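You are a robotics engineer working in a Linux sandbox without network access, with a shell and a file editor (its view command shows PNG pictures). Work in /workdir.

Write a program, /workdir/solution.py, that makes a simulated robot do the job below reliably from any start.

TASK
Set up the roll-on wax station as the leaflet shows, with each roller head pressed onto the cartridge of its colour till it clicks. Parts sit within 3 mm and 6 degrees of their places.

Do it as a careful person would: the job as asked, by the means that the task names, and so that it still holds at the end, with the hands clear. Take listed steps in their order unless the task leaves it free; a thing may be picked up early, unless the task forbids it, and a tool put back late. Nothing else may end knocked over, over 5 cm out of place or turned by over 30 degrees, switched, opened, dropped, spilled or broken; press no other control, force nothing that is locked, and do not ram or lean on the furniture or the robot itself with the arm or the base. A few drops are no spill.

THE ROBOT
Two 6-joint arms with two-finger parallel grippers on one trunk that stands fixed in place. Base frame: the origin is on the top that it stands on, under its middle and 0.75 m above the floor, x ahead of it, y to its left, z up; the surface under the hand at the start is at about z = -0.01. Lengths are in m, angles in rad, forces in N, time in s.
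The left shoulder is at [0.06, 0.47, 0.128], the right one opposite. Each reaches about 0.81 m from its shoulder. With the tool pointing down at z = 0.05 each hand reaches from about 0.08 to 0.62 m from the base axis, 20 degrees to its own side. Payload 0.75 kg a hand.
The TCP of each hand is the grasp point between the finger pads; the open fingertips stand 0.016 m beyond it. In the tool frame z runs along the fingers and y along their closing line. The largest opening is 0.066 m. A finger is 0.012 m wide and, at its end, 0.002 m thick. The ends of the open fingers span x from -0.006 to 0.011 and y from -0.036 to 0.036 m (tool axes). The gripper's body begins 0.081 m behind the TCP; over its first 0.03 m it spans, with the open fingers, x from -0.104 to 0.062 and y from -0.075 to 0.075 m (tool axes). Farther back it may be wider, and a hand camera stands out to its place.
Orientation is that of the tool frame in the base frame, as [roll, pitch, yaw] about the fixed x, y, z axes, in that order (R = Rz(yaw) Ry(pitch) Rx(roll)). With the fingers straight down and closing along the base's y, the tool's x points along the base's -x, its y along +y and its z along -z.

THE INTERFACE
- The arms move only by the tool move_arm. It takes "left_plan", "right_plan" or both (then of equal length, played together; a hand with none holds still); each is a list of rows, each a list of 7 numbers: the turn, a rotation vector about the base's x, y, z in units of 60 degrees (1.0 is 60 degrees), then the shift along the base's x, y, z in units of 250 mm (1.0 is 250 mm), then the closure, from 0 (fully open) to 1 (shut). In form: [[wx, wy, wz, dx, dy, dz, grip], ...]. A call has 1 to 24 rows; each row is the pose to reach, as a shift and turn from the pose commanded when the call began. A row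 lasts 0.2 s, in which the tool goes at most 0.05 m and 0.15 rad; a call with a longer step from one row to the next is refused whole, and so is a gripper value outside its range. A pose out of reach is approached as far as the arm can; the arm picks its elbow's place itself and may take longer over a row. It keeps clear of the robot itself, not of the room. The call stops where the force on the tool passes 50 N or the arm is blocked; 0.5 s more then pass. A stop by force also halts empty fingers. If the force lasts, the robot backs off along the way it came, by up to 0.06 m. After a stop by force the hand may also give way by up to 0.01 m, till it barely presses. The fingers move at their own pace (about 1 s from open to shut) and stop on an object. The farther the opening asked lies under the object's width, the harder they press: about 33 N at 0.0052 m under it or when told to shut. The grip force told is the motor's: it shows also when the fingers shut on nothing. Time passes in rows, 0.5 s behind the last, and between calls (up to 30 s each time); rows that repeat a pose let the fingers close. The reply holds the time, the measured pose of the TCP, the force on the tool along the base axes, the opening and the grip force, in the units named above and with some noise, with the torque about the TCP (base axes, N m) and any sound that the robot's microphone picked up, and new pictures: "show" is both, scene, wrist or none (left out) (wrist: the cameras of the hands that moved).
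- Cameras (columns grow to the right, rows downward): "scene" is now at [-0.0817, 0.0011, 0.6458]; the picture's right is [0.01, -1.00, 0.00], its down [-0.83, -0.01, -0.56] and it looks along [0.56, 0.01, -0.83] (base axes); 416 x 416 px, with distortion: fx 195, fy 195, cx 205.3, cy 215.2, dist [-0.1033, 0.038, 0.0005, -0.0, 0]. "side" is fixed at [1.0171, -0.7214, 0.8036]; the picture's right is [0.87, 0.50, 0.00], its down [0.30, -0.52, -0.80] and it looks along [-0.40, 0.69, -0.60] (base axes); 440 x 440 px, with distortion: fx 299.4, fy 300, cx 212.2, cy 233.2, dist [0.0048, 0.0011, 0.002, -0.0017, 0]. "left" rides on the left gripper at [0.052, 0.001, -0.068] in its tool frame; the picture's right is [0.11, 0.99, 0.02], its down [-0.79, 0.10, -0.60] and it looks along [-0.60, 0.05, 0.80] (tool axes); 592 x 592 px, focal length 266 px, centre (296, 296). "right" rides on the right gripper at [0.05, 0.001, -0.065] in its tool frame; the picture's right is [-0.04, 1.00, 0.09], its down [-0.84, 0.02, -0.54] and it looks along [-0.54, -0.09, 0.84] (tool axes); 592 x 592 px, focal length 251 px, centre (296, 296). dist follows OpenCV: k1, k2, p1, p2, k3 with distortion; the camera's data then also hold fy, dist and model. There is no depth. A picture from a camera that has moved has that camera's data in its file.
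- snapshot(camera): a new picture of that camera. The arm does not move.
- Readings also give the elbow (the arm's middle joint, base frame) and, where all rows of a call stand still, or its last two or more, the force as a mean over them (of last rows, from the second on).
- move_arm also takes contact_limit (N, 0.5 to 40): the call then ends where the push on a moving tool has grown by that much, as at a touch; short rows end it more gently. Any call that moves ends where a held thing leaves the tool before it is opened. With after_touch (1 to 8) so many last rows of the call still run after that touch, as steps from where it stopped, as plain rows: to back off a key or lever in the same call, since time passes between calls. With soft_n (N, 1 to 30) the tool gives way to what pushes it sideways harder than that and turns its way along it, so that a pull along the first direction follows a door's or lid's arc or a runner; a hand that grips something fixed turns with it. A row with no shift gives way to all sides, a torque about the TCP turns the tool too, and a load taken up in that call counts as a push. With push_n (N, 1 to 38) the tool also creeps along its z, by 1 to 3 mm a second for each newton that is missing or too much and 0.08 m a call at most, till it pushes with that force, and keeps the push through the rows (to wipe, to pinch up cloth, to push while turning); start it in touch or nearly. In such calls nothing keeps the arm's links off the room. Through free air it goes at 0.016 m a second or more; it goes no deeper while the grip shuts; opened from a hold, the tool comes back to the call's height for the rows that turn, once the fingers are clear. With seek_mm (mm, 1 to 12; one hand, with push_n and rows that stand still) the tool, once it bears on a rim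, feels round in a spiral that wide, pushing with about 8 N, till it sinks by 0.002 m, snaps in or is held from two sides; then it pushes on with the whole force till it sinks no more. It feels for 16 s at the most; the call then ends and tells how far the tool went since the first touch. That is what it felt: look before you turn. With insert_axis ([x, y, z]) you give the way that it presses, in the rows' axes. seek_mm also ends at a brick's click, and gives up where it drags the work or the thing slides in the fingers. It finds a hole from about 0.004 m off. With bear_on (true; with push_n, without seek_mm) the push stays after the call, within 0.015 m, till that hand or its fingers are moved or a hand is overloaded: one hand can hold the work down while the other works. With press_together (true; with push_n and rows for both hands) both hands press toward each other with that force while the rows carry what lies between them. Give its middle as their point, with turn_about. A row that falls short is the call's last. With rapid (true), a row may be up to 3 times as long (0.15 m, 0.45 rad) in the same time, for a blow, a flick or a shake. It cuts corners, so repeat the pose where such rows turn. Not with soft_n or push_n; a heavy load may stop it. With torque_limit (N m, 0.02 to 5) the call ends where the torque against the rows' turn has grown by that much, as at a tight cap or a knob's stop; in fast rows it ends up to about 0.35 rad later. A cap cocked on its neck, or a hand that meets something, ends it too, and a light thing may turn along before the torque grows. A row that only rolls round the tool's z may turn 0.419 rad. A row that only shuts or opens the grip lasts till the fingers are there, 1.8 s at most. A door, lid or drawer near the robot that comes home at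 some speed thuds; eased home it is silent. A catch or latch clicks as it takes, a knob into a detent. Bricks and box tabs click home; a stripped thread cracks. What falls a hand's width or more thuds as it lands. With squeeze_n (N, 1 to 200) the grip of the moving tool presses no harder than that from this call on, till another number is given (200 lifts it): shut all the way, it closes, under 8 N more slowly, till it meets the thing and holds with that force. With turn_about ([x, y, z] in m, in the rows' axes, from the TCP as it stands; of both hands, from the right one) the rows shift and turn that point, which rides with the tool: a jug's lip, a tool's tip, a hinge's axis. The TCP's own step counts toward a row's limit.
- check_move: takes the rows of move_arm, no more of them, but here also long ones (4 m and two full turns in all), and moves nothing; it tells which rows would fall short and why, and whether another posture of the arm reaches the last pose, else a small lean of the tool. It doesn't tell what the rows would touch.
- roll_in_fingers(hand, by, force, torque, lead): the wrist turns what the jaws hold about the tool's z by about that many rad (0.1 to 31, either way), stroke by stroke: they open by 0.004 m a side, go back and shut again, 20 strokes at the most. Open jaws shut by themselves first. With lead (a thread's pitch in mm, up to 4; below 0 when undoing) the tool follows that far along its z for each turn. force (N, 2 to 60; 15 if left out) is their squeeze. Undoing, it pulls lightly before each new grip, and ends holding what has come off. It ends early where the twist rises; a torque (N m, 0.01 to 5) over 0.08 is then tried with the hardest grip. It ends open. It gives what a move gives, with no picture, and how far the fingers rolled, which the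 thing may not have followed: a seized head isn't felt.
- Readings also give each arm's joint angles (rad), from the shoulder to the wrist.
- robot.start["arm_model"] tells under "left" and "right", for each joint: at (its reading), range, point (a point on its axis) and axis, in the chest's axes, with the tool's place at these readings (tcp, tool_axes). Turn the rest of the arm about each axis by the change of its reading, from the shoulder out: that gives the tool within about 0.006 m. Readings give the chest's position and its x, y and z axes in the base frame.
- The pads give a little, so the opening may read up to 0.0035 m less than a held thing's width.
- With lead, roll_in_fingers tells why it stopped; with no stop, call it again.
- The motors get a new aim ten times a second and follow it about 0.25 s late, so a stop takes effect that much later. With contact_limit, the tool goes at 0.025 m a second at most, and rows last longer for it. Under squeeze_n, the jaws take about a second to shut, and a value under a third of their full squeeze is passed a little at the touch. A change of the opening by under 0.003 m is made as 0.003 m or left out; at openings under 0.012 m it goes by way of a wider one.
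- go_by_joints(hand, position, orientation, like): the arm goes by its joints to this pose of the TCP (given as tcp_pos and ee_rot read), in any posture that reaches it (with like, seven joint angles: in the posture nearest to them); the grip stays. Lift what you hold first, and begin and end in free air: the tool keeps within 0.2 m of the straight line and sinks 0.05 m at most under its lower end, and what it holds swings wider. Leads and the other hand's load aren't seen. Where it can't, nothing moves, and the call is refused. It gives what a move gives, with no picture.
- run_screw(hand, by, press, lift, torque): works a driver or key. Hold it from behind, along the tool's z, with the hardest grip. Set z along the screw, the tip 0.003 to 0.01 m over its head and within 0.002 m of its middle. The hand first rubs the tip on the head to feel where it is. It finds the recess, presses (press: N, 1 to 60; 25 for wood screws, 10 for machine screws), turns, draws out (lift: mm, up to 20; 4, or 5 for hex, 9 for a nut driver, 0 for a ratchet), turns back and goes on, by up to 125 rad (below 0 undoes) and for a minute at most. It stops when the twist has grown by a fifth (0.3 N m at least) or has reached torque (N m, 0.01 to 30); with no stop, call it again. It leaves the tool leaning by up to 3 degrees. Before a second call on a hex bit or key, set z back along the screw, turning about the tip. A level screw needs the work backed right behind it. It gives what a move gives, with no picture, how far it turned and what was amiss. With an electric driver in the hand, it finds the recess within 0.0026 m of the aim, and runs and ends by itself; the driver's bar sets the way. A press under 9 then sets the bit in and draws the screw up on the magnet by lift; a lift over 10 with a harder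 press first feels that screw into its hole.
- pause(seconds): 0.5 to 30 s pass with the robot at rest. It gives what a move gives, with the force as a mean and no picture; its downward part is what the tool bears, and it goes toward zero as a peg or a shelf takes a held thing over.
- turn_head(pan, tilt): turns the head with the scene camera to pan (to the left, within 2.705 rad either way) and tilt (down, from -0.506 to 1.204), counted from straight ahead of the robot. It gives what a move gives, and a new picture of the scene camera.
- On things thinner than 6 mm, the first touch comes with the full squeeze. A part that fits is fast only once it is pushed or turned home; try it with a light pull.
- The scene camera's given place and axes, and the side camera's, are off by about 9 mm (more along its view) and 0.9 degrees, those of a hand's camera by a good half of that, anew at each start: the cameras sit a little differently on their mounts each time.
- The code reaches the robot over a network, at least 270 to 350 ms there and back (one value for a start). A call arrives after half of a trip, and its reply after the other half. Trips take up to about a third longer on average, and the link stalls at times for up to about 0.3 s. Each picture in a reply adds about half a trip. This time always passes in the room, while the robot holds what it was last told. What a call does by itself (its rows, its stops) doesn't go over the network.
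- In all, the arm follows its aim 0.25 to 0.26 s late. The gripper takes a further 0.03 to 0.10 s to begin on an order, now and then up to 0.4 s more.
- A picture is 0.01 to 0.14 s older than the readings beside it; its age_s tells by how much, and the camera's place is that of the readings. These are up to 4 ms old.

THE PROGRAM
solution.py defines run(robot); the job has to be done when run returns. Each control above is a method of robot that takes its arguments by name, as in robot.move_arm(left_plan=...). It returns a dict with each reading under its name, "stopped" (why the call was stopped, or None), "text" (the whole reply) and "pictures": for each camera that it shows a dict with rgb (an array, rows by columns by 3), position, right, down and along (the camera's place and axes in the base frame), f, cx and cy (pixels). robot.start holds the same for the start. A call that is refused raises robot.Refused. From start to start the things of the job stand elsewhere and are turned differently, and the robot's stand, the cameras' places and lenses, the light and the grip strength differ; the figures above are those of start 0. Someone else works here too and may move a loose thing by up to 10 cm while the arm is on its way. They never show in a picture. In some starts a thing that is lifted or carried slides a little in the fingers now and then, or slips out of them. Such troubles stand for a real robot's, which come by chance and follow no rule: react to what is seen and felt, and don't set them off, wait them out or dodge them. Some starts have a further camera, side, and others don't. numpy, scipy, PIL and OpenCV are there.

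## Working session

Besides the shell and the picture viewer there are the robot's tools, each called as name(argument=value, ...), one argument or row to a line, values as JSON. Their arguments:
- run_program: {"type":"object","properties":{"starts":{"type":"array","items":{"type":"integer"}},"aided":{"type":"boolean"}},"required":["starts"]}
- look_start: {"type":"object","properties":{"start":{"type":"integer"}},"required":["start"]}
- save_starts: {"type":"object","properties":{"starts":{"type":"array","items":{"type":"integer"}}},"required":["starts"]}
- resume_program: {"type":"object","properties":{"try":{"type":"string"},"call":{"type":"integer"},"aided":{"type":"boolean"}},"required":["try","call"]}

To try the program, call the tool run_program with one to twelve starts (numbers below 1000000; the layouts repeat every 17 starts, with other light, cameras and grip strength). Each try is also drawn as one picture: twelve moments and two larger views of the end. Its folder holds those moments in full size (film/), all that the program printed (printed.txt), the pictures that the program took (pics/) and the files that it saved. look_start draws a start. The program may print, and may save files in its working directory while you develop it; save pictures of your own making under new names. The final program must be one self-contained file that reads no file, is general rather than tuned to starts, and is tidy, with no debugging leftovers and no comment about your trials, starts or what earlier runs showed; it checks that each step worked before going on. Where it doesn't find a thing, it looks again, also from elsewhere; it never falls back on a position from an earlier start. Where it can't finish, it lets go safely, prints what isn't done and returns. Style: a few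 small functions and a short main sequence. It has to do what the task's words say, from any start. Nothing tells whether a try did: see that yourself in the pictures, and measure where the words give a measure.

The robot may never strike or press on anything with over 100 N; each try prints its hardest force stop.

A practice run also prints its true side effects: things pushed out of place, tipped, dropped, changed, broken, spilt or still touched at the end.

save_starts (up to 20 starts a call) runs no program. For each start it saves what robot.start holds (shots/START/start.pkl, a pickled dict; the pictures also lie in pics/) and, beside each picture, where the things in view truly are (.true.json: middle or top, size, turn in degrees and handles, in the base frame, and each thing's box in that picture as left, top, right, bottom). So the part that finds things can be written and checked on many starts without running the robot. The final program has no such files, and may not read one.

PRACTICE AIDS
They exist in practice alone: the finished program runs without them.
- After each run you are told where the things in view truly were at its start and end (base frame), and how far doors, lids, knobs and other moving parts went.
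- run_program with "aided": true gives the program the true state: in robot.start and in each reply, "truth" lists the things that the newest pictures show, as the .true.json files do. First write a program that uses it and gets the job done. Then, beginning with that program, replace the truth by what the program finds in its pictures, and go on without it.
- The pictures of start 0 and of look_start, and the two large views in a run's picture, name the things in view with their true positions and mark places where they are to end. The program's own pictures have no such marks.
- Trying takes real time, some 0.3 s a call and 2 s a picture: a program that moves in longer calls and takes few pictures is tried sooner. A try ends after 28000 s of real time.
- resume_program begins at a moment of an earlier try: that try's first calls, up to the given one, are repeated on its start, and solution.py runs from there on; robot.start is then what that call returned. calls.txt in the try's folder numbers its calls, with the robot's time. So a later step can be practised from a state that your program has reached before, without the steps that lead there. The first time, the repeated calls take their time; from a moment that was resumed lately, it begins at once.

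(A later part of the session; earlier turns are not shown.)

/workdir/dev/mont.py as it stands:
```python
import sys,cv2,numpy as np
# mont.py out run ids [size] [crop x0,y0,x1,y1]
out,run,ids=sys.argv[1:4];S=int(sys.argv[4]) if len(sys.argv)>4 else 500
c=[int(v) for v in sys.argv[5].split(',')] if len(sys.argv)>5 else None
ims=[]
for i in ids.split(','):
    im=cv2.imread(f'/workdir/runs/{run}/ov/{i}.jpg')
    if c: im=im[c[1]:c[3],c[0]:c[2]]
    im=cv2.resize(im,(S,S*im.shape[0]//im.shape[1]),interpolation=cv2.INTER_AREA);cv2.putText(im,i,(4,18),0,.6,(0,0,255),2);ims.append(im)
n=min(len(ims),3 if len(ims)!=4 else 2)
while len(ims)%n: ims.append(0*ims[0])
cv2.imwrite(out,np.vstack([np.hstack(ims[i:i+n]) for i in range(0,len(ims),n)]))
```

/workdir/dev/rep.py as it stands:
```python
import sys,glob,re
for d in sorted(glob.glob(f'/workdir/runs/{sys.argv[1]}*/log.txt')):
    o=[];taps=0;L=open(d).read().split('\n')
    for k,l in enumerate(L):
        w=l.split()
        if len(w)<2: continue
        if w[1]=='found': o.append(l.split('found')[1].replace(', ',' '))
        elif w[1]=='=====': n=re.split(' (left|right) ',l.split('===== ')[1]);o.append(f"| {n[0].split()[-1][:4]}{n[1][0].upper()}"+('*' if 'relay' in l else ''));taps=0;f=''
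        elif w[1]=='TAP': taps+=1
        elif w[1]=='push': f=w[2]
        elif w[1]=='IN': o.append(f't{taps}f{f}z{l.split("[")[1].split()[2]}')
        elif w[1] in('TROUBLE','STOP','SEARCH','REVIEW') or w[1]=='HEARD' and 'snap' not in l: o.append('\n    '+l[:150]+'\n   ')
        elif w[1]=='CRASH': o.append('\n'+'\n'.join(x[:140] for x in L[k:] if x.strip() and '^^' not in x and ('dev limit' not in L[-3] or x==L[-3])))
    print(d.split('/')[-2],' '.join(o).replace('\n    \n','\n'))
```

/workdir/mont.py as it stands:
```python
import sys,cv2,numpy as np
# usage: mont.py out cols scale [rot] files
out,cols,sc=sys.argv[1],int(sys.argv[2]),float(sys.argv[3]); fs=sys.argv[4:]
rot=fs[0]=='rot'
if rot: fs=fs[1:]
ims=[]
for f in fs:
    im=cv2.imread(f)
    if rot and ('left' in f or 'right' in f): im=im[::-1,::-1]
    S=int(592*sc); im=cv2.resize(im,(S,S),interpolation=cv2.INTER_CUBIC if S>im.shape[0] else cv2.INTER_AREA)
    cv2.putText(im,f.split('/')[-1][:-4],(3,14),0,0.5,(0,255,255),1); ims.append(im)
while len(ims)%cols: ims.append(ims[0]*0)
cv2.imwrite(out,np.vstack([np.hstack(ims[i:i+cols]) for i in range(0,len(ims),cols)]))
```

run_program(
  starts=[10,13,14,15,16,20,24,21],
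)

```text
start 10: the program ran to its end; ended at 1174 s after 555 calls; force stops 0; side effects: none; picture: runs/018_start10/film.png
truly, at the start (base frame, m): wax strip carton middle [0.301, 0.286, 0.047], turned 92.0 degrees; roll-on warmer middle [0.36, 0.343, 0.047], turned 129.0 degrees; honey wax cartridge middle [0.393, -0.44, 0.052], turned -103.0 degrees; roller cover middle [0.339, 0.189, 0.026], turned 145.0 degrees; roll-on warmer middle [0.496, 0.36, 0.047], turned 94.0 degrees; rose wax cartridge middle [0.475, -0.108, 0.052], turned 157.0 degrees; roller cover middle [0.26, 0.181, 0.026], turned -88.0 degrees; roll-on warmer middle [0.478, 0.06, 0.047], turned 68.0 degrees; aloe wax cartridge middle [0.603, -0.415, 0.002], turned 77.0 degrees; roller cover middle [0.197, -0.061, 0.022], turned -43.0 degrees; wide roller head middle [0.344, -0.33, 0.014], turned -81.0 degrees; medium roller head middle [0.338, -0.405, 0.014], turned -84.0 degrees; narrow roller head middle [0.344, -0.242, 0.014], turned -80.0 degrees; wax warmer dock middle [0.371, -0.052, 0.018], turned -88.0 degrees; wax kit board middle [0.371, -0.052, 0.001], turned -88.0 degrees; wax station leaflet middle [0.645, -0.058, 0.123], turned -89.0 degrees
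truly, at the end (base frame, m): wax strip carton middle [0.406, -0.052, 0.063], turned -88.0 degrees; roll-on warmer middle [0.355, -0.053, 0.063], turned 91.0 degrees; honey wax cartridge middle [0.351, 0.032, 0.084], turned -88.0 degrees; roller cover middle [0.35, 0.031, 0.14], turned 92.0 degrees; roll-on warmer middle [0.351, 0.032, 0.063], turned 92.0 degrees; rose wax cartridge middle [0.354, -0.053, 0.084], turned -89.0 degrees; roller cover middle [0.354, -0.054, 0.14], turned -89.0 degrees; roll-on warmer middle [0.357, -0.138, 0.063], turned 92.0 degrees; aloe wax cartridge middle [0.356, -0.138, 0.084], turned -88.0 degrees; roller cover middle [0.356, -0.137, 0.14], turned -88.0 degrees; wide roller head middle [0.351, 0.031, 0.147], turned -88.0 degrees; medium roller head middle [0.354, -0.054, 0.147], turned -89.0 degrees; narrow roller head middle [0.356, -0.138, 0.147], turned -88.0 degrees
The cover: it is no longer where it was seen.
The wax station is set up.

start 13: the program ran to its end; ended at 1342 s after 732 calls; force stops 0; side effects: none; picture: runs/018_start13/film.png
truly, at the start (base frame, m): wax strip carton middle [0.298, 0.344, 0.055], turned 86.0 degrees; roll-on warmer middle [0.501, 0.377, 0.055], turned -110.0 degrees; honey wax cartridge middle [0.431, -0.345, 0.06], turned -39.0 degrees; roller cover middle [0.322, 0.247, 0.034], turned -114.0 degrees; roll-on warmer middle [0.393, 0.257, 0.055], turned 174.0 degrees; rose wax cartridge middle [0.458, 0.125, 0.06], turned -169.0 degrees; roller cover middle [0.248, 0.245, 0.034], turned -94.0 degrees; roll-on warmer middle [0.452, 0.05, 0.055], turned 101.0 degrees; aloe wax cartridge middle [0.333, -0.356, 0.06], turned -82.0 degrees; roller cover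 middle [0.223, -0.028, 0.034], turned 51.0 degrees; wide roller head middle [0.25, -0.432, 0.01], turned -19.0 degrees; medium roller head middle [0.282, -0.34, 0.023], turned 81.0 degrees; narrow roller head middle [0.29, -0.171, 0.023], turned 96.0 degrees; wax warmer dock middle [0.333, 0.007, 0.026], turned -94.0 degrees; wax kit board middle [0.333, 0.007, 0.01], turned -94.0 degrees; wax station leaflet middle [0.599, -0.009, 0.132], turned -93.0 degrees
truly, at the end (base frame, m): wax strip carton middle [0.367, 0.005, 0.071], turned 86.0 degrees; roll-on warmer middle [0.317, 0.008, 0.071], turned 86.0 degrees; honey wax cartridge middle [0.322, 0.091, 0.091], turned 86.0 degrees; roller cover middle [0.317, 0.021, 0.167], turned -94.0 degrees; roll-on warmer middle [0.311, -0.075, 0.071], turned 86.0 degrees; rose wax cartridge middle [0.317, 0.007, 0.091], turned 86.0 degrees; roller cover middle [0.331, 0.09, 0.172], turned 86.0 degrees; roll-on warmer middle [0.322, 0.091, 0.071], turned 86.0 degrees; aloe wax cartridge middle [0.311, -0.075, 0.091], turned -94.0 degrees; roller cover middle [0.309, -0.094, 0.163], turned 86.0 degrees; wide roller head middle [0.322, 0.091, 0.152], turned 86.0 degrees; medium roller head middle [0.317, 0.007, 0.152], turned 86.0 degrees; narrow roller head middle [0.311, -0.075, 0.152], turned 87.0 degrees
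The warmer: the left arm stopped: stopped in row 7 (left hand): the held thing left the tool; the commanded pose is now the measured one.
The cover: it is not seen to sit in its place.
The wax station is set up.

start 14: the program ran to its end; ended at 1149 s after 564 calls; force stops 0; side effects: none; picture: runs/018_start14/film.png
truly, at the start (base frame, m): wax strip carton middle [0.321, 0.331, 0.052], turned 83.0 degrees; roll-on warmer middle [0.474, 0.284, 0.052], turned 131.0 degrees; honey wax cartridge middle [0.369, -0.471, 0.008], turned 143.0 degrees; roller cover middle [0.332, 0.229, 0.031], turned -87.0 degrees; roll-on warmer middle [0.394, 0.251, 0.052], turned -172.0 degrees; rose wax cartridge middle [0.446, -0.108, 0.056], turned -116.0 degrees; roller cover middle [0.266, 0.237, 0.031], turned -97.0 degrees; roll-on warmer middle [0.477, 0.04, 0.052], turned 82.0 degrees; aloe wax cartridge middle [0.43, -0.319, 0.056], turned -173.0 degrees; roller cover middle [0.241, 0.095, 0.031], turned 14.0 degrees; wide roller head middle [0.259, -0.257, 0.02], turned 83.0 degrees; medium roller head middle [0.275, -0.188, 0.02], turned 89.0 degrees; narrow roller head middle [0.262, -0.321, 0.02], turned -104.0 degrees; wax warmer dock middle [0.338, -0.002, 0.023], turned -97.0 degrees; wax kit board middle [0.338, -0.002, 0.007], turned -97.0 degrees; wax station leaflet middle [0.599, -0.105, 0.129], turned -97.0 degrees
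truly, at the end (base frame, m): wax strip carton middle [0.372, -0.008, 0.067], turned 83.0 degrees; roll-on warmer middle [0.322, -0.001, 0.067], turned 83.0 degrees; honey wax cartridge middle [0.332, 0.08, 0.087], turned 83.0 degrees; roller cover middle [0.332, 0.08, 0.141], turned -97.0 degrees; roll-on warmer middle [0.312, -0.083, 0.067], turned 83.0 degrees; rose wax cartridge middle [0.322, -0.001, 0.087], turned -97.0 degrees; roller cover middle [0.321, -0.001, 0.141], turned 83.0 degrees; roll-on warmer middle [0.332, 0.08, 0.067], turned 83.0 degrees; aloe wax cartridge middle [0.311, -0.083, 0.087], turned -97.0 degrees; roller cover middle [0.311, -0.083, 0.141], turned 82.0 degrees; wide roller head middle [0.332, 0.08, 0.147], turned 83.0 degrees; medium roller head middle [0.322, -0.001, 0.148], turned 83.0 degrees; narrow roller head middle [0.312, -0.083, 0.148], turned 82.0 degrees
The wax station is set up.

start 15: the program ran to its end; ended at 1281 s after 682 calls; force stops 0; side effects: none; picture: runs/018_start15/film.png
truly, at the start (base frame, m): wax strip carton middle [0.295, 0.264, 0.052], turned 87.0 degrees; roll-on warmer middle [0.416, 0.226, 0.052], turned 19.0 degrees; honey wax cartridge middle [0.431, -0.43, 0.056], turned 74.0 degrees; roller cover middle [0.319, 0.168, 0.031], turned -137.0 degrees; roll-on warmer middle [0.486, 0.283, 0.052], turned 129.0 degrees; rose wax cartridge middle [0.316, -0.418, 0.056], turned -139.0 degrees; roller cover middle [0.248, 0.168, 0.031], turned -93.0 degrees; roll-on warmer middle [0.45, 0.028, 0.052], turned -85.0 degrees; aloe wax cartridge middle [0.436, -0.177, 0.056], turned -115.0 degrees; roller cover middle [0.182, 0.028, 0.029], turned 154.0 degrees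; wide roller head middle [0.285, -0.222, 0.02], turned -103.0 degrees; medium roller head middle [0.238, -0.495, 0.008], turned -17.0 degrees; narrow roller head middle [0.29, -0.313, 0.02], turned -97.0 degrees; wax warmer dock middle [0.335, -0.059, 0.024], turned -93.0 degrees; wax kit board middle [0.335, -0.059, 0.008], turned -93.0 degrees; wax station leaflet middle [0.603, -0.11, 0.13], turned -92.0 degrees
truly, at the end (base frame, m): wax strip carton middle [0.368, -0.061, 0.066], turned 87.0 degrees; roll-on warmer middle [0.32, -0.06, 0.066], turned -93.0 degrees; honey wax cartridge middle [0.323, 0.02, 0.086], turned 88.0 degrees; roller cover middle [0.321, -0.048, 0.159], turned -92.0 degrees; roll-on warmer middle [0.323, 0.02, 0.066], turned 88.0 degrees; rose wax cartridge middle [0.32, -0.061, 0.086], turned -93.0 degrees; roller cover middle [0.332, 0.025, 0.168], turned -90.0 degrees; roll-on warmer middle [0.317, -0.14, 0.066], turned -93.0 degrees; aloe wax cartridge middle [0.316, -0.14, 0.086], turned -93.0 degrees; roller cover middle [0.318, -0.122, 0.155], turned 87.0 degrees; wide roller head middle [0.323, 0.02, 0.145], turned -92.0 degrees; medium roller head middle [0.32, -0.061, 0.145], turned 88.0 degrees; narrow roller head middle [0.317, -0.14, 0.145], turned 87.0 degrees
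The wax station is set up.

start 16: the program ran to its end; ended at 1634 s after 770 calls; force stops 0; side effects: none; picture: runs/018_start16/film.png
truly, at the start (base frame, m): wax strip carton middle [0.244, 0.294, 0.05], turned 97.0 degrees; roll-on warmer middle [0.323, 0.271, 0.05], turned -113.0 degrees; honey wax cartridge middle [0.579, -0.272, 0.02], turned 7.0 degrees; roller cover middle [0.289, 0.21, 0.03], turned -54.0 degrees; roll-on warmer middle [0.432, 0.301, 0.05], turned -50.0 degrees; rose wax cartridge middle [0.469, -0.138, 0.055], turned 42.0 degrees; roller cover middle [0.215, 0.192, 0.03], turned -83.0 degrees; roll-on warmer middle [0.436, -0.012, 0.05], turned -75.0 degrees; aloe wax cartridge middle [0.456, -0.438, 0.047], turned -65.0 degrees; roller cover middle [0.215, 0.03, 0.03], turned -95.0 degrees; wide roller head middle [0.328, -0.291, 0.019], turned 95.0 degrees; medium roller head middle [0.309, -0.464, 0.007], turned -14.0 degrees; narrow roller head middle [0.329, -0.184, 0.019], turned 110.0 degrees; wax warmer dock middle [0.338, -0.016, 0.022], turned -83.0 degrees; wax kit board middle [0.338, -0.016, 0.007], turned -83.0 degrees; wax station leaflet middle [0.603, 0.033, 0.129], turned -81.0 degrees
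truly, at the end (base frame, m): wax strip carton middle [0.37, -0.012, 0.065], turned 97.0 degrees; roll-on warmer middle [0.324, -0.017, 0.065], turned -83.0 degrees; honey wax cartridge middle [0.314, 0.061, 0.084], turned 97.0 degrees; roller cover middle [0.323, -0.017, 0.137], turned -83.0 degrees; roll-on warmer middle [0.314, 0.062, 0.065], turned -83.0 degrees; rose wax cartridge middle [0.323, -0.017, 0.084], turned 97.0 degrees; roller cover middle [0.332, -0.097, 0.137], turned -83.0 degrees; roll-on warmer middle [0.333, -0.096, 0.065], turned -83.0 degrees; aloe wax cartridge middle [0.333, -0.097, 0.084], turned -84.0 degrees; roller cover middle [0.313, 0.061, 0.137], turned -83.0 degrees; wide roller head middle [0.314, 0.061, 0.143], turned 97.0 degrees; medium roller head middle [0.324, -0.017, 0.143], turned 97.0 degrees; narrow roller head middle [0.333, -0.097, 0.143], turned 97.0 degrees
The yellow cartridge: the right arm stopped: stopped in row 7 (right hand): the held thing left the tool; the commanded pose is now the measured one.
The green cartridge: the right arm stopped: stopped in row 6 (right hand): the held thing left the tool; the commanded pose is now the measured one.
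The cover: it is no longer where it was seen.
The wax station is set up.

start 20: the program ran to its end; ended at 1216 s after 611 calls; force stops 0; side effects: none; picture: runs/018_start20/film.png
truly, at the start (base frame, m): wax strip carton middle [0.351, 0.395, 0.053], turned 83.0 degrees; roll-on warmer middle [0.461, -0.321, 0.053], turned -43.0 degrees; honey wax cartridge middle [0.532, 0.441, 0.058], turned 73.0 degrees; roller cover middle [0.382, 0.284, 0.031], turned -20.0 degrees; roll-on warmer middle [0.544, 0.309, 0.053], turned 34.0 degrees; rose wax cartridge middle [0.415, -0.148, 0.058], turned 83.0 degrees; roller cover middle [0.294, 0.297, 0.031], turned -97.0 degrees; roll-on warmer middle [0.497, 0.128, 0.053], turned 26.0 degrees; aloe wax cartridge middle [0.332, -0.312, 0.058], turned 73.0 degrees; roller cover middle [0.255, -0.009, 0.031], turned 12.0 degrees; wide roller head middle [0.286, -0.217, 0.02], turned -97.0 degrees; medium roller head middle [0.276, -0.301, 0.02], turned -97.0 degrees; narrow roller head middle [0.321, -0.127, 0.02], turned -96.0 degrees; wax warmer dock middle [0.368, 0.048, 0.024], turned -97.0 degrees; wax kit board middle [0.368, 0.048, 0.007], turned -97.0 degrees
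truly, at the end (base frame, m): wax strip carton middle [0.403, 0.044, 0.069], turned 83.0 degrees; roll-on warmer middle [0.342, -0.035, 0.069], turned 83.0 degrees; honey wax cartridge middle [0.363, 0.134, 0.09], turned -96.0 degrees; roller cover middle [0.352, 0.048, 0.147], turned -98.0 degrees; roll-on warmer middle [0.352, 0.049, 0.069], turned -97.0 degrees; rose wax cartridge middle [0.352, 0.049, 0.09], turned 83.0 degrees; roller cover middle [0.363, 0.135, 0.147], turned 84.0 degrees; roll-on warmer middle [0.363, 0.134, 0.069], turned -97.0 degrees; aloe wax cartridge middle [0.342, -0.034, 0.09], turned 83.0 degrees; roller cover middle [0.342, -0.034, 0.147], turned 83.0 degrees; wide roller head middle [0.363, 0.134, 0.153], turned 84.0 degrees; medium roller head middle [0.352, 0.049, 0.153], turned 83.0 degrees; narrow roller head middle [0.342, -0.034, 0.153], turned -97.0 degrees
The green head: the green cartridge is not where it was seen.
The wax station is set up.

start 24: the program ran to its end; ended at 1390 s after 748 calls; force stops 0; side effects: none; picture: runs/018_start24/film.png
truly, at the start (base frame, m): wax strip carton middle [0.324, 0.302, 0.05], turned 88.0 degrees; roll-on warmer middle [0.528, 0.253, 0.05], turned 101.0 degrees; honey wax cartridge middle [0.492, -0.431, 0.055], turned 95.0 degrees; roller cover middle [0.361, 0.189, 0.029], turned -91.0 degrees; roll-on warmer middle [0.446, 0.278, 0.05], turned 57.0 degrees; rose wax cartridge middle [0.485, -0.229, 0.055], turned -127.0 degrees; roller cover middle [0.262, 0.355, 0.029], turned -14.0 degrees; roll-on warmer middle [0.514, 0.05, 0.05], turned 87.0 degrees; aloe wax cartridge middle [0.492, -0.356, 0.055], turned -145.0 degrees; roller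 cover middle [0.147, 0.062, 0.021], turned -171.0 degrees; wide roller head middle [0.317, -0.306, 0.017], turned 88.0 degrees; medium roller head middle [0.322, -0.231, 0.017], turned -87.0 degrees; narrow roller head middle [0.323, -0.381, 0.017], turned -108.0 degrees; wax warmer dock middle [0.374, -0.038, 0.021], turned -92.0 degrees; wax kit board middle [0.374, -0.038, 0.004], turned -92.0 degrees; wax station leaflet middle [0.643, -0.046, 0.126], turned -92.0 degrees
truly, at the end (base frame, m): wax strip carton middle [0.408, -0.039, 0.066], turned 88.0 degrees; roll-on warmer middle [0.357, -0.038, 0.066], turned 89.0 degrees; honey wax cartridge middle [0.36, 0.046, 0.087], turned 89.0 degrees; roller cover middle [0.361, 0.189, 0.029], turned -91.0 degrees; roll-on warmer middle [0.355, -0.122, 0.066], turned -92.0 degrees; rose wax cartridge middle [0.357, -0.038, 0.086], turned -91.0 degrees; roller cover middle [0.262, 0.355, 0.029], turned -14.0 degrees; roll-on warmer middle [0.36, 0.046, 0.066], turned 88.0 degrees; aloe wax cartridge middle [0.355, -0.122, 0.087], turned -92.0 degrees; roller cover middle [0.147, 0.062, 0.021], turned -171.0 degrees; wide roller head middle [0.36, 0.046, 0.149], turned 89.0 degrees; medium roller head middle [0.357, -0.038, 0.149], turned 89.0 degrees; narrow roller head middle [0.355, -0.13, 0.152], turned 88.0 degrees; wax warmer dock middle [0.373, -0.038, 0.021], turned -92.0 degrees; wax kit board middle [0.374, -0.038, 0.004], turned -92.0 degrees
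The pink head: the pink cartridge is not where it was seen.
The pink head: it is no longer where it was seen.
The green head: the green cartridge is not where it was seen.
dev abort

start 21: the program ran to its end; ended at 1192 s after 618 calls; force stops 0; side effects: none; picture: runs/018_start21/film.png
truly, at the start (base frame, m): wax strip carton middle [0.226, 0.309, 0.053], turned 96.0 degrees; roll-on warmer middle [0.366, 0.364, 0.053], turned 173.0 degrees; honey wax cartridge middle [0.361, -0.366, 0.058], turned 135.0 degrees; roller cover middle [0.276, 0.211, 0.031], turned 96.0 degrees; roll-on warmer middle [0.405, 0.292, 0.053], turned 174.0 degrees; rose wax cartridge middle [0.435, -0.059, 0.058], turned -26.0 degrees; roller cover middle [0.138, 0.353, 0.031], turned -9.0 degrees; roll-on warmer middle [0.412, 0.032, 0.053], turned 100.0 degrees; aloe wax cartridge middle [0.485, -0.282, 0.058], turned 131.0 degrees; roller cover middle [0.138, -0.109, 0.012], turned 123.0 degrees; wide roller head middle [0.319, -0.284, 0.02], turned 103.0 degrees; medium roller head middle [0.295, -0.22, 0.02], turned -85.0 degrees; narrow roller head middle [0.313, -0.378, 0.02], turned -81.0 degrees; wax station leaflet middle [0.582, 0.011, 0.129], turned -83.0 degrees
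truly, at the end (base frame, m): wax strip carton middle [0.355, -0.014, 0.068], turned 96.0 degrees; roll-on warmer middle [0.305, -0.02, 0.068], turned 96.0 degrees; honey wax cartridge middle [0.295, 0.062, 0.089], turned -83.0 degrees; roller cover middle [0.275, 0.211, 0.031], turned 96.0 degrees; roll-on warmer middle [0.295, 0.062, 0.068], turned 96.0 degrees; rose wax cartridge middle [0.305, -0.02, 0.089], turned 97.0 degrees; roller cover middle [0.138, 0.352, 0.031], turned -9.0 degrees; roll-on warmer middle [0.314, -0.103, 0.068], turned 96.0 degrees; aloe wax cartridge middle [0.312, -0.083, 0.144], turned -84.0 degrees; roller cover middle [0.138, -0.109, 0.012], turned 123.0 degrees; wide roller head middle [0.319, -0.285, 0.02], turned 103.0 degrees; medium roller head middle [0.295, -0.22, 0.02], turned -85.0 degrees; narrow roller head middle [0.313, -0.379, 0.02], turned -81.0 degrees; wax warmer dock middle [0.32, -0.019, 0.024], turned -84.0 degrees; wax kit board middle [0.32, -0.018, 0.007], turned -84.0 degrees
The green cartridge: it is not seen to sit in its place.
The green cartridge: it is no longer where it was seen.
The green cartridge: it is not in sight.
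The green cartridge: it is not in sight.
The green cartridge: it is not in sight.
The green cartridge: it is not in sight.
dev abort
```

```bash
cd /workdir; python3 dev/rep.py 018; tail -qn1 runs/018*/printed.txt | cut -c1-150
```

```text
018_start10  [88 80 83 78 85 74 85 81 79 87 72 65 59] | cartL t1f11z0.15 | warmR t1f7z0.63 | warmL t1f7z0.66 | warmL t1f11z0.78 | cartR t1f31z1.2 | cartR t1f41z0.97 | cartR* | cartR* | cartR t1f34z0.27 | headR t2f11z1.2 | headR t2f7z0.33 | headR t1f3z0.71 | coveR t1f7z-0.99 | coveL 
    1006 TROUBLE cover it is no longer where it was seen
    1060 SEARCH NEAR cover [0.25 0.18 0.03] (array([0.28, 0.1, 0.03]), array([-0, -0.02, 1]), 69)
    | coveL t1f7z-0.5 | coveL t1f7z-0.52
018_start13  [84 65 72 70 85 73 86 84 81 76 59 58 58] | cartL t1f11z0.01 | warmL t1f11z-0.27 | warmL t2f11z0.37 | warmL 
    350 HEARD stopped in row 7 (left hand): the held thing left the tool; the commanded pose is now the measured one
    350 STOP stopped in row 7 (left hand): the held thing left the tool; the commanded pose is now the measured one [-2.9 2.1 -1.7] 0.0
    352 TROUBLE warmer the left arm stopped: stopped in row 7 (left hand): the held thing left the tool; the commanded pose is now the measured one
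    407 SEARCH NEAR warmer [0.46 0.04 0.1] (array([0.46, 0.04, 0.05]), array([-0, -0, 1]), 71)
    | warmL t2f9z-0.35 | cartR t4f21z2.0 | cartL t1f12z1.1 | cartR t2f14z1.4 | headR* | headR t2f15z-0.79 | headR t2f15z-0.55 | headR t2f15z0.17 | coveR t1f12z0 | coveL t1f12z35.2 
    1185 TROUBLE cover it is not seen to sit in its place
    | coveR t0f24z1.1 | coveL t1f12z-0.25
018_start14  [74 76 81 74 85 73 83 77 73 79 59 51 45] | cartL t1f11z0.24 | warmL t1f11z0.41 | warmL t1f11z0.35 | warmL t2f7z0.19 | cartR* | cartL t1f39z-0.08 | cartR t1f40z0.84 | cartR t1f43z0.6 | headR t3f11z0.4 | headR t3f11z1.2 | headR t2f3z0.34 | coveR t1f11z-0.66 | coveL t1f7z-0.29 | coveL t1f12z-0.05
018_start15  [87 79 84 71 87 77 86 85 83 73 66 60 53] | cartL t1f11z0.03 | warmR t1f15z0.86 | warmL t1f11z0.43 | warmL t2f7z1.0 | cartR t1f28z0.92 | cartR t2f39z0.67 | cartR t1f39z0.32 | headR t3f27z-0.44 | headR* | headR* | headR t3f47z0.09 | headR t3f23z0.13 | coveR t1f12z0.94 | coveL t4f12z1.2 | coveL t1f12z0.31
018_start16  [82 77 83 69 84 74 87 87 84 76 60 58 55] | cartL t1f11z0.07 | warmR t1f11z0.47 | warmL t2f7z0.65 | warmL t1f11z0.38 | cartR* 
    454 HEARD stopped in row 7 (right hand): the held thing left the tool; the commanded pose is now the measured one
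    454 STOP stopped in row 7 (right hand): the held thing left the tool; the commanded pose is now the measured one [0.1 -0.1 -0.5] 0.0
    455 TROUBLE yellow cartridge the right arm stopped: stopped in row 7 (right hand): the held thing left the tool; the commanded pose is now the measure
    519 SEARCH NEAR yellow cartridge [0.58 -0.27 0.07] (array([0.58, -0.27, 0.02]), array([-1, -0.01, 0.01]), 84)
    | cartR* | cartR t1f11z0.55 | cartR t1f7z0.02 | cartR 
    749 HEARD stopped in row 6 (right hand): the held thing left the tool; the commanded pose is now the measured one
    749 STOP stopped in row 6 (right hand): the held thing left the tool; the commanded pose is now the measured one [0.4 -0.3 -1.5] 0.0
    750 TROUBLE green cartridge the right arm stopped: stopped in row 6 (right hand): the held thing left the tool; the commanded pose is now the measured
    815 SEARCH NEAR green cartridge [0.45 -0.44 0.1] (array([0.45, -0.44, 0.05]), array([-0, -0.01, 1]), 69)
    | cartR 
    821 REVIEW lost green cartridge [0.11] [62] #57
    876 SEARCH NEAR green cartridge [0.45 -0.44 0.05] (array([0.44, -0.37, 0.04]), array([0.99, 0.01, -0.1]), 68)
    | cartR* | cartR t1f11z-0.62 | headR t3f22z-0.04 | headR* | headR t4f15z0.89 | headR t3f24z-0.12 | coveR 
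    1330 TROUBLE cover it is no longer where it was seen
    1421 SEARCH NEAR cover [0.21 0.03 0.03] (array([0.22, 0.12, 0.03]), array([0, 0.02, 1]), 59)
    | coveR t1f12z-0.58 | coveL t1f12z-0.86 | coveL t1f7z-1.3
018_start20  [81 75 80 72 82 72 85 84 82 82 64 59 58] | cartL t1f7z0.37 | warmR t1f11z0.39 | warmL t1f7z0.29 | warmL t1f11z0.1 | cartL t2f31z0.77 | cartR t1f9z1.5 | cartR t1f13z-0.57 | headR t2f22z-0.01 | headR t3f27z-0.56 | headR 
    784 TROUBLE green head the green cartridge is not where it was seen
    820 SEARCH TABLE
    | headR t3f19z0.2 | coveR t2f11z-0.79 | coveL t1f12z0.21 | coveL t1f7z0.16
018_start21  [83 73 77 70 86 69 83 82 78 79 67 65 54] | cartL t1f11z-0.3 | warmR t1f7z0.99 | warmL t1f11z0.26 | warmL t1f7z0.49 | cartR t1f16z0.43 | cartR t2f35z0.76 | cartR t2f38z67.9 
    672 TROUBLE green cartridge it is not seen to sit in its place
    | cartR 
    693 TROUBLE green cartridge it is no longer where it was seen
    t0fz15.8 
    764 SEARCH NEAR green cartridge [0.31 -0.11 0.16] False
    764 TROUBLE green cartridge it is not in sight
    781 SEARCH TABLE
    903 TROUBLE green cartridge it is not in sight
    926 SEARCH TABLE
    1047 TROUBLE green cartridge it is not in sight
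    1072 SEARCH TABLE
RuntimeError: dev limit ('TROUBLE', 'green cartridge', Trouble('it is not in sight'))
018_start24  [78 77 77 75 86 74 90 88 80 87 69 63 56] | cartL t1f7z0.22 | warmL t1f11z0.36 | warmL t1f11z0.35 | warmL t1f11z0.72 | cartR t1f43z0.84 | cartR t1f17z1.1 | cartR t1f35z-0.07 | headR t3f15z0.32 | headR 
    726 TROUBLE pink head the pink cartridge is not where it was seen
    752 SEARCH TABLE
    | headR 
    888 TROUBLE pink head it is no longer where it was seen
    954 SEARCH NEAR pink head [0.3 -0.27 0.02] (array([0.26, -0.33, 0.02]), array([-0.01, -0.01, 1]), 78)
    | headR t3f23z0.16 | headR 
    1172 TROUBLE green head the green cartridge is not where it was seen
    1178 SEARCH TABLE
    t3f38z18.1 
    1390 SEARCH NEAR green cartridge [0.36 -0.12 0.08] False
1390 CRASH Traceback (most recent call last):
  File "/workdir/src/h_skills.py", line 117, in search_nearby
    if part.holder and norm((seen - part.home())[:2, 3]) < 0.02:
  File "/workdir/src/f_scene.py", line 30, in home
    return self.holder.at(*place, SEATS[self.kind][0]) @ shift(self.shape.middle)
  File "/workdir/src/f_scene.py", line 26, in at
    return self.pose @ shift(np.array([x, y, z]) * MM * self.scale - self.shape.middle)
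           ~~~~~~~~~~^~~~~~~~~~~~~~~~~~~~~~~~~~~~~~~~~~~~~~~~~~~~~~~~~~~~~~~~~~~~~~~~~~
ValueError: matmul: Input operand 0 does not have enough dimensions (has 0, gufunc core with signature (n?,k),(k,m?)->(n?,m?) requires 1)
The wax station is set up.
The wax station is set up.
The wax station is set up.
The wax station is set up.
The wax station is set up.
The wax station is set up.
dev abort
dev abort
```

```bash
cd /workdir; awk '/===== cover/{f=1} f' runs/018_start15/log.txt | grep -v "fit dock" | cut -c1-140 | head -42
```

```text
1018 ===== cover right direct cost 1.5 width 0.028 tilt [5.2 12.0]
1032   fit cover [-0.03 0.14 -0.07 -0 -0.01 0.23] 0.69 0.69 [53] #127
1032   fit cover [-0.25 -0.08 -0.12 -0.01 -0.02 0.2] 0.66 0.66 [53 53] #128
1037 at grip [-0.29 -0.2 -1.5 -0.29 0.06 0.14]
1040 gripped 0.0285 0.028 9.8 [-0.18 -0.02 -0.81 0.11 -0.02 0.11]
1042   fit cover [-0.27 -0.06 0.04 -0.13 0.49 -0] 0.71 0.71 [53] #129
1046   fit cover [0.32 0.16 -0.16 -0.03 -0.1 -0.17] 0.80 0.80 [53] #130
1046   fit warmer [0.05 -0 0.01 -0 0 0.01] 0.83 0.83 [8] #132
1052 TAP cover 0 [0 0] [-0.92 -0.28 -6.5 0.06 0.26 -0.12] [0.5 0.4 0.4]
1054 push 3 [-0.03 0.08 30.3 -0.24 -0.24 -0.12] [-0.6 1.1 6.2] [0 0]
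1057 push 3 [-7.2 -0.02 21.2 0.53 1.5 0.29] [1.7 4.4 13.4] [0 0]
1059 push 3 [-8.0 0.08 20.0 1.4 2.9 0.19] [1.9 5.5 16.3] [0.1 -3.6]
1061 push 4 [0.05 -1.0 21.1 0.53 1.4 0.23] [0.2 4.8 0.6] [0.61 -6.9]
1062 push 8 [0.27 -0.92 21.1 0.35 1.0 0.38] [-1.0 2.8 9.9] [1.2 -6.5]
1064 push 12 [0.43 -1.2 20.3 0.11 0.88 0.38] [0.4 4.8 16.1] [1.6 -6.1]
1066 push 12 [0.5 -1.2 19.3 -0 0.65 0.34] [0.8 3.7 15.6] [2.1 -5.7]
1067 push 12 [0.27 -0.45 18.0 -0.01 0.65 0.34] [0.4 5.0 14.9] [2.5 -5.3]
1069 push 12 [0.87 -0.31 14.8 -0.08 0.26 0.41] [0.9 4.7 13.2] [2.5 -5.3]
1071 push 12 [-0.17 -0.35 10.4 -0.07 0.54 0.23] [0.9 4.9 15.7] [2.6 -5.1]
1072 push 12 [-1.5 -0.12 4.7 0.12 0.88 0.19] [0.3 4.5 16.4] [2.6 -5.1]
1074 push 12 [0.26 -0.28 0.86 -0.01 0.48 0.33] [1.7 4.9 13.9] [2.6 -5.1]
1076 push 12 [0.65 -0.43 -0.95 0.04 0.25 0.32] [1.3 5.2 12.6] [2.6 -5.1]
1077 push 12 [1.0 -0.82 -2.1 -0.08 0.2 0.34] [1.5 5.0 11.4] [2.6 -4.9]
1079 push 12 [1.4 -0.16 -3.3 -0.03 0.08 0.33] [1.2 1.8 13.5] [2.9 -4.6]
1080 push 12 [1.4 -0.55 -3.8 -0.4 0.26 0.53] [0.6 3.3 14.9] [2.9 -4.2]
1082 push 12 [1.9 -0.52 -5.7 -0.71 -0.13 0.47] [-1.4 0.4 12.5] [3.0 -3.6]
1084 push 12 [2.7 -0.51 -7.1 -0.49 -0.24 0.31] [0.4 -0.1 14.1] [3.0 -2.9]
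1085 push 12 [3.5 -0.18 -8.7 -0.62 -0.52 0.1] [-1.0 -1.9 13.9] [3.1 -1.8]
1087 push 12 [2.9 0.49 -10.2 -0.62 -0.46 -0.07] [-3.3 -3.9 14.1] [3.0 -0.2]
1089 push 12 [2.3 0.78 -11.4 -0.63 -0.52 -0.42] [-1.8 -4.2 15.5] [2.6 1.0]
1090 push 12 [1.9 1.0 -13.0 -0.64 -0.52 -0.53] [0 -2.3 15.7] [2.1 1.9]
1092 push 12 [2.0 1.1 -13.9 -0.52 -0.53 -0.5] [-1.4 -3.5 15.5] [1.4 2.5]
1094 push 12 [1.5 1.2 -15.0 -0.52 -0.52 -0.67] [-1.7 -5.0 16.9] [0.75 3.2]
1095 push 12 [1.2 1.0 -16.6 -0.58 -0.52 -0.77] [-0.5 -4.5 15.7] [0.11 3.7]
1097 push 12 [0.97 1.0 -18.2 -0.47 -0.53 -0.8] [0.9 -3.2 15.8] [-0.43 4.0]
1098 push 12 [0.7 1.2 -19.5 -0.24 -0.43 -0.67] [0.6 -3.4 15.9] [-0.87 4.2]
1100 push 12 [0.78 1.1 -20.6 -0.24 -0.43 -0.67] [0.2 -2.8 15.5] [-1.3 4.3]
1102 push 12 [0.4 1.2 -21.8 -0.12 -0.32 -0.7] [2.2 -3.2 14.9] [-1.6 4.5]
1103 push 12 [0.41 1.1 -22.9 -0.12 -0.32 -0.7] [1.3 -2.6 16.0] [-1.9 4.5]
1105 push 12 [2.2 -0.65 -31.4 -0.56 -1.2 -0.56] [1.4 -0.5 6.8] [-2.2 4.5]
1107 push 10 [1.8 0.01 -31.6 -0.14 -0.83 -0.47] [0.5 -4.5 17.2] [-2.1 4.8]
1108 push 12 [1.6 0.06 -31.7 -0.08 -0.61 -0.48] [-0.6 -5.1 17.8] [-2.1 5.0]
```

```bash
cd /workdir; for s in 10 13 14 16 20; do echo "-- $s"; awk '/===== cover/{f=1} f' runs/018_start$s/log.txt | grep "gripped\|IN PLACE\|TAP" | cut -c1-110; done; ls runs/018_start15/film | tail -3
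```

```text
-- 10
948 gripped 0.0302 0.0297 9.9 [1.6 -0.72 -1.0 -0.03 -0.31 -0.22]
963 TAP cover 0 [0 0] [-0.59 0.18 -7.5 -0.07 0.16 -0.17] [3.1 3.0 0.7]
984 IN PLACE cover [-0.78 -0.27 -0.99 0.1 -0 -0.03] 0.76
1080 gripped 0.0302 0.0297 9.9 [0.23 -1.9 0.61 -0.32 -0.28 -0.03]
1091 TAP cover 0 [0 0] [-0.36 -0.32 -6.0 0.08 0.06 0.22] [4.4 -6.8 1.8]
1113 IN PLACE cover [0.93 -0.79 -0.5 0.08 -0.03 -0.28] 0.72
1133 gripped 0.0301 0.0297 9.8 [0.3 1.3 -1.9 0.21 -0.03 0.23]
1144 TAP cover 0 [0 0] [-0.63 0.2 -6.2 0.01 0 -0.03] [4.1 -6.0 1.7]
1169 IN PLACE cover [1.2 -0.7 -0.52 0.24 -0.21 -0.51] 0.73
-- 13
1068 gripped 0.0296 0.0291 9.4 [0.51 -0.36 0.76 -0.05 -0.17 -0.26]
1083 TAP cover 0 [0 0] [-0.13 1.4 -7.2 0.16 0.09 0.03] [0.1 1.9 1.9]
1117 IN PLACE cover [0.04 0.42 0 0.14 -0.04 -0.99] 0.49
1141 gripped 0.0296 0.0291 9.8 [-1.1 0.68 -0.58 -0.13 -0.17 -0.08]
1155 TAP cover 0 [0 0] [0.69 -0.37 -5.9 -0.08 -0.02 0.15] [3.8 -6.1 1.8]
1185 IN PLACE cover [0.16 0.35 35.2 -1.1 0.58 0.71] 0.4
1218 gripped 0.03 0.0291 9.9 [-0.38 0.39 0.51 -0.02 -0.03 -0]
1261 IN PLACE cover [-0.63 0.43 1.1 0.13 -0.11 -0.5] 0.49
1285 gripped 0.0296 0.0291 10.0 [-1.0 1.7 -2.1 0.23 0.12 0.41]
1308 TAP cover 0 [0 0] [0.28 1.1 -4.7 0.21 -0.01 0.03] [3.8 -4.0 1.4]
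1334 IN PLACE cover [-0.26 0.1 -0.25 0.08 -0.04 -1.0] 0.41
-- 14
966 gripped 0.0292 0.0288 9.7 [-0.76 0.66 -0.54 0.02 0.14 0.18]
983 TAP cover 0 [0 0] [1.3 0.82 -5.5 -0.31 -0.16 0.02] [1.2 0.1 0.8]
1007 IN PLACE cover [0.57 -0.61 -0.66 -0.29 -0.09 -0.17] 0.73
1033 gripped 0.0293 0.0288 9.7 [0.88 -1.2 1.4 0.06 -0.22 0.18]
1055 TAP cover 0 [0 0] [-0.34 0.33 -6.5 -0.17 -0 -0.19] [4.6 -6.2 2.3]
1078 IN PLACE cover [0.94 -1.5 -0.29 0.04 0.26 0.39] 0.63
1102 gripped 0.0292 0.0288 9.6 [-2.2 -0.13 -1.6 0.06 0.1 -0.18]
1115 TAP cover 0 [0 0] [0 -0.44 -5.2 -0.05 0.18 -0.32] [3.1 -5.6 1.1]
1141 IN PLACE cover [1.1 0.03 -0.05 0.44 0 -0.73] 0.66
-- 16
1460 gripped 0.0281 0.0279 12.0 [-0.36 1.1 0.57 0.35 -0.07 0.06]
1477 TAP cover 0 [0 0] [0.33 -0.56 -6.0 0.11 0.03 0.19] [1.0 -0.3 1.7]
1504 IN PLACE cover [0.55 -0.51 -0.58 0.14 -0.04 0.39] 0.76
1529 gripped 0.0281 0.0279 11.9 [1.0 -0.39 -0.05 -0.03 -0.06 -0.06]
1545 TAP cover 0 [0 0] [0.82 -0.81 -4.9 0.06 -0.19 -0.09] [1.2 -4.0 0.9]
1574 IN PLACE cover [0.21 0.22 -0.86 -0.06 0.13 0.12] 0.68
1591 gripped 0.0281 0.0279 11.7 [0.52 0.31 -0.15 0.2 -0.26 -0.15]
1605 TAP cover 0 [0 0] [0.43 0.35 -6.7 0.33 0.06 -0.07] [2.8 -4.4 2.0]
1628 IN PLACE cover [0.66 0.55 -1.3 -0.16 0.16 1.7] 0.66
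-- 20
1034 gripped 0.0304 0.03 8.9 [0.63 -0.15 0.02 0.18 -0 0.11]
1050 TAP cover 0 [0 0] [0.65 -0.1 -3.0 0.13 0.16 -0.05] [2.6 4.1 1.6]
1059 TAP cover 1 [-0 0] [-0.58 0.85 -5.4 0.26 0.23 0.04] [2.6 2.0 1.5]
1081 IN PLACE cover [-0.4 -0.07 -0.79 -0.08 -0.06 0.63] 0.71
1101 gripped 0.0304 0.03 9.7 [0.68 1.1 -1.3 0.07 -0.1 0.32]
1115 TAP cover 0 [0 0] [-0.51 0.55 -6.1 -0.08 -0.17 0.19] [4.3 -5.4 2.4]
1141 IN PLACE cover [0.79 -0.25 0.21 0.07 -0.2 -1.0] 0.76
1166 gripped 0.0304 0.03 10.2 [0.72 0.37 -0.48 -0.01 0.09 0.37]
1189 TAP cover 0 [0 0] [-0.04 0.09 -5.7 -0.19 0.14 -0.06] [4.1 -4.0 1.3]
1210 IN PLACE cover [-0.31 0.31 0.16 0.05 -0.09 0.82] 0.72
09_937s.png
10_1095s.png
11_1281s.png
```

```bash
cd /workdir; awk '/===== cover/{f=1} f' runs/018_start15/log.txt | grep -v "fit dock\|push" | cut -c1-120 | sed -n 10,30p; python3 dev/mont.py /tmp/a.png 018_start15 128,130,133 430 250,0,950,800;  grep "fit cover" runs/018_start16/log.txt | cut -c1-100 | sed -n 2,7p; for s in 13 15 16; do echo $s; awk '/===== cover/{f=1} f' runs/018_start$s/log.txt | grep -A5 "TAP" | grep push | awk '{printf "%s/%s ", $3,$6} END{print ""}'; done
```

```text
1121   fit warmer [-0.38 0.29 -0.14 -0.01 -0.01 -0.08] 0.94 0.94 [41 38] #134
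1121   fit cover [-0.2 0.1 0.94 0.1 0.15 -0.09] 0.50 0.50 [53 72] #135
1121 IN PLACE cover [-0.27 0.15 0.94 0.1 0.15 -0.09] 0.5
1121 ===== cover left direct cost 2.7 width 0.028 tilt [30.0 30.0]
1139   fit cover [-0.25 -0.39 0.05 0 0.02 -0.05] 0.68 0.68 [53] #136
1139   fit cover [0.33 -0.12 0.12 0.02 0 0.36] 0.64 0.64 [72 53] #137
1143 at grip [0.89 0.05 -0.31 0.14 -0.04 0.35]
1146 gripped 0.0285 0.028 10.1 [-1.2 0.16 -2.4 -0.12 0.3 -0.19]
1148   fit cover [0.3 -0.22 -0.19 -0.22 -0.09 0.24] 0.72 0.72 [53] #138
1153   fit cover [0.13 -0.17 -0.16 -0.16 -0.04 0.14] 0.77 0.77 [53] #139
1153   fit warmer [-0.16 -0.34 0.03 0.01 -0 0.11] 0.94 0.94 [30] #141
1160 TAP cover 0 [0 0] [-0.06 0.02 2.7 -0.36 0.71 -0.22] [2.4 -4.0 6.0]
1162   fit cover [-0 -0.07 -0.07 -0.11 -0.06 0.02] 0.78 0.78 [53] #142
1162   fit warmer [0 0.2 -0.03 -0.01 -0 -0.09] 0.94 0.94 [31] #144
1169 TAP cover 1 [-0 0] [-0.42 -0.7 2.8 -0.57 0.58 -0.22] [1.6 -1.9 4.2]
1171   fit cover [-0 -0.01 -0.03 -0.12 -0 0.05] 0.77 0.77 [53] #145
1171   fit warmer [0.06 0.03 -0.02 -0 -0 -0.06] 0.94 0.94 [31] #147
1176 TAP cover 2 [0 -0] [-0.76 -0.4 2.6 -0.36 0.92 0.29] [2.9 -3.8 4.6]
1178   fit cover [0.04 0 -0.02 -0.04 0.02 -0.05] 0.79 0.79 [53] #148
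1178   fit warmer [-0.04 -0.08 -0.03 -0 -0 0.04] 0.94 0.94 [32] #150
1185 TAP cover 3 [0 0] [0.29 0.14 2.1 -0.36 0.5 -0.26] [4.1 -3.9 5.2]
1452   fit cover [0.07 -0.22 -0.06 0.01 -0.01 0.45] 0.46 0.46 [45] #139
1452   fit cover [-0.35 0.35 -0.13 0 0.06 0.11] 0.63 0.63 [71 46] #140
1463   fit cover [-0.12 0.03 -0.21 0.08 0.52 -0.09] 0.69 0.69 [51] #141
1469   fit cover [0.18 0.16 -0.17 0.12 0.36 -0.05] 0.77 0.77 [53] #142
1491   fit cover [-0.25 -0.02 -0.17 0.12 -0.35 -0.24] 0.69 0.69 [52] #145
1504   fit cover [0.54 -0.58 -0.58 0.14 -0.04 0.39] 0.76 0.76 [72 67] #148
13
3/31.3 3/23.7 7/16.9 11/4.3 11/0.66 3/32.6 3/30.7 7/30.9 11/22.0 9/18.0 3/32.8 3/31.0 7/31.1 11/30.9 12/30.9 
15
3/30.3 3/21.2 3/20.0 4/21.1 8/21.1 3/46.4 7/44.4 7/41.8 7/39.4 8/36.7 3/30.9 3/29.7 7/29.5 11/29.4 12/29.4 
16
3/31.7 3/30.0 4/30.1 8/30.0 12/29.0 3/32.8 3/31.2 4/30.9 6/30.8 10/30.3 3/31.1 3/14.6 3/-0.86 3/-0.87 7/-0.96 
```

View /tmp/a.png

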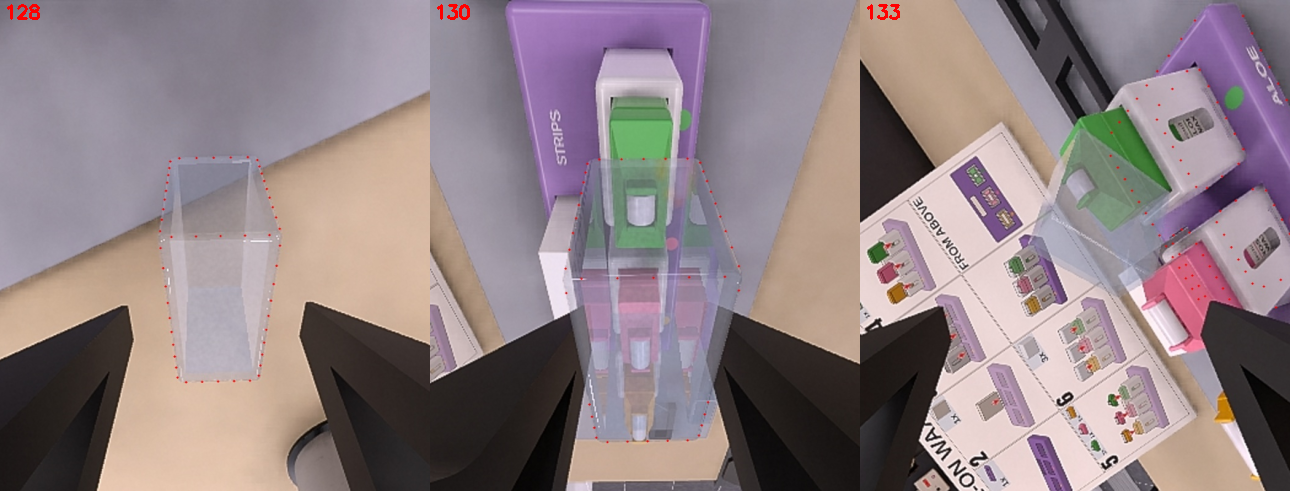

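```bash
cd /workdir; cat > dev/pushes.py <<'E'
import sys,glob,re
run,kind=sys.argv[1:3]
for d in sorted(glob.glob(f'/workdir/runs/{run}*/log.txt')):
    on=False
    for l in open(d):
        w=l.replace('[',' ').replace(']',' ').split()
        if len(w)<2: continue
        if w[1]=='=====':
            on=kind in l and 'direct' in l
            if on: print('\n'+d.split('start')[1].split('/')[0],'L' if ' left ' in l else 'R',f'tilt{float(w[-1]):.0f}',end=': ')
        elif on and w[1]=='TAP': print(f'T{float(w[8]):.1f}',end=' ')
        elif on and w[1]=='push': print(f'{float(w[5]):.0f}/{float(w[11]):.0f}',end=' ')
print()
E
python3 dev/pushes.py 018 cartridge | cut -c1-250
```

```text
10 R tilt24: T-4.0 79/3 79/5 79/14 78/17 78/21 76/22 73/23 67/24 60/24 48/25 29/23 13/26 2/24 2/25 -0/23 -0/26 -1/36 
10 R tilt12: T-4.2 79/9 78/6 78/13 78/18 78/21 78/21 77/27 70/25 60/28 38/28 16/26 0/26 -0/27 -1/31 -1/35 -1/39 
10 R tilt6: T-4.4 78/14 78/16 78/17 78/20 78/19 78/23 77/25 71/25 58/28 38/27 19/27 -0/27 -1/32 -1/36 
13 R tilt36: T-2.7 T2.0 T0.3 T-2.4 78/10 77/10 76/14 76/13 68/17 55/18 42/19 19/15 1/17 1/14 1/20 1/24 
13 L tilt18: T-4.6 76/8 72/7 68/7 58/8 42/9 19/9 -0/12 -0/14 -0/15 
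13 R tilt6: T-3.1 T-3.4 75/8 74/8 69/6 59/7 37/7 18/8 2/10 2/11 2/14 2/20 
14 L tilt6: T-4.7 76/8 76/8 76/13 76/15 75/21 74/23 71/23 65/25 57/25 40/25 22/25 4/25 0/26 -0/28 -1/32 -1/39 
14 R tilt18: T-3.8 77/6 77/6 77/14 77/16 76/20 76/22 76/26 73/25 68/28 56/29 36/28 20/32 6/29 5/29 2/29 1/30 -0/31 -0/34 -0/36 
14 R tilt6: T-4.2 76/14 76/10 76/16 76/18 76/25 76/23 75/26 71/27 65/30 52/30 33/29 13/28 1/28 1/28 -0/36 -0/34 -0/40 
15 R tilt24: T-3.5 75/9 75/8 74/14 71/16 71/19 67/15 67/19 61/18 52/20 30/20 7/20 0/26 0/27 0/29 
15 R tilt6: T-3.4 T-3.1 75/10 75/8 75/14 75/20 75/21 74/23 72/24 69/27 63/29 54/28 37/29 18/29 1/28 1/28 1/33 1/40 
15 R tilt6: T-4.5 74/14 74/11 74/15 74/19 74/22 72/22 70/25 67/25 61/28 52/28 35/27 17/29 0/27 0/26 -1/32 -1/31 -1/39 
16 R tilt48: T-5.2 66/4 50/3 29/4 8/4 0/8 -0/12 -0/12 
16 R tilt12: T-4.7 64/3 45/2 22/2 -0/3 -0/10 -0/6 
16 R tilt6: 
16 R tilt6: 
16 R tilt6: T-4.9 66/3 52/3 31/3 9/2 -1/3 -1/11 -1/14 
20 L tilt6: T-1.4 T-1.9 79/4 74/5 67/5 55/6 38/7 21/6 4/11 4/12 4/12 4/15 4/21 4/20 4/23 4/28 4/28 
20 R tilt30: T-4.4 77/7 75/4 68/5 58/7 43/7 21/6 0/11 0/11 0/12 
20 R tilt12: T-4.5 76/7 76/6 75/6 66/10 55/9 40/9 18/9 0/10 0/11 0/14 
21 R tilt30: T-5.3 76/8 74/10 73/12 70/11 67/12 59/14 39/14 15/13 -1/13 -2/17 -2/19 
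21 R tilt18: T-3.4 T-3.2 78/11 78/8 78/16 78/16 78/20 78/24 78/25 76/28 72/27 66/29 56/29 36/29 16/29 1/31 1/30 1/36 
21 R tilt6: T-2.3 T-2.4 79/11 79/8 79/15 79/20 79/22 77/24 77/23 75/24 75/24 75/24 75/27 75/31 75/33 75/32 74/35 74/39 
21 R tilt12: 
24 R tilt30: T-3.9 79/12 79/9 79/16 78/20 78/17 78/18 78/19 78/20 70/25 61/27 44/25 23/26 3/26 1/26 -1/28 -1/29 -1/33 -2/40 -2/42 
24 R tilt12: T-3.7 79/13 79/8 76/12 74/13 67/11 56/14 39/13 16/13 1/19 1/17 1/21 
24 R tilt6: T-3.8 79/13 79/11 79/18 79/18 79/21 78/24 75/26 68/27 55/28 38/28 20/27 3/28 3/28 -1/29 -1/29 -1/31 
```

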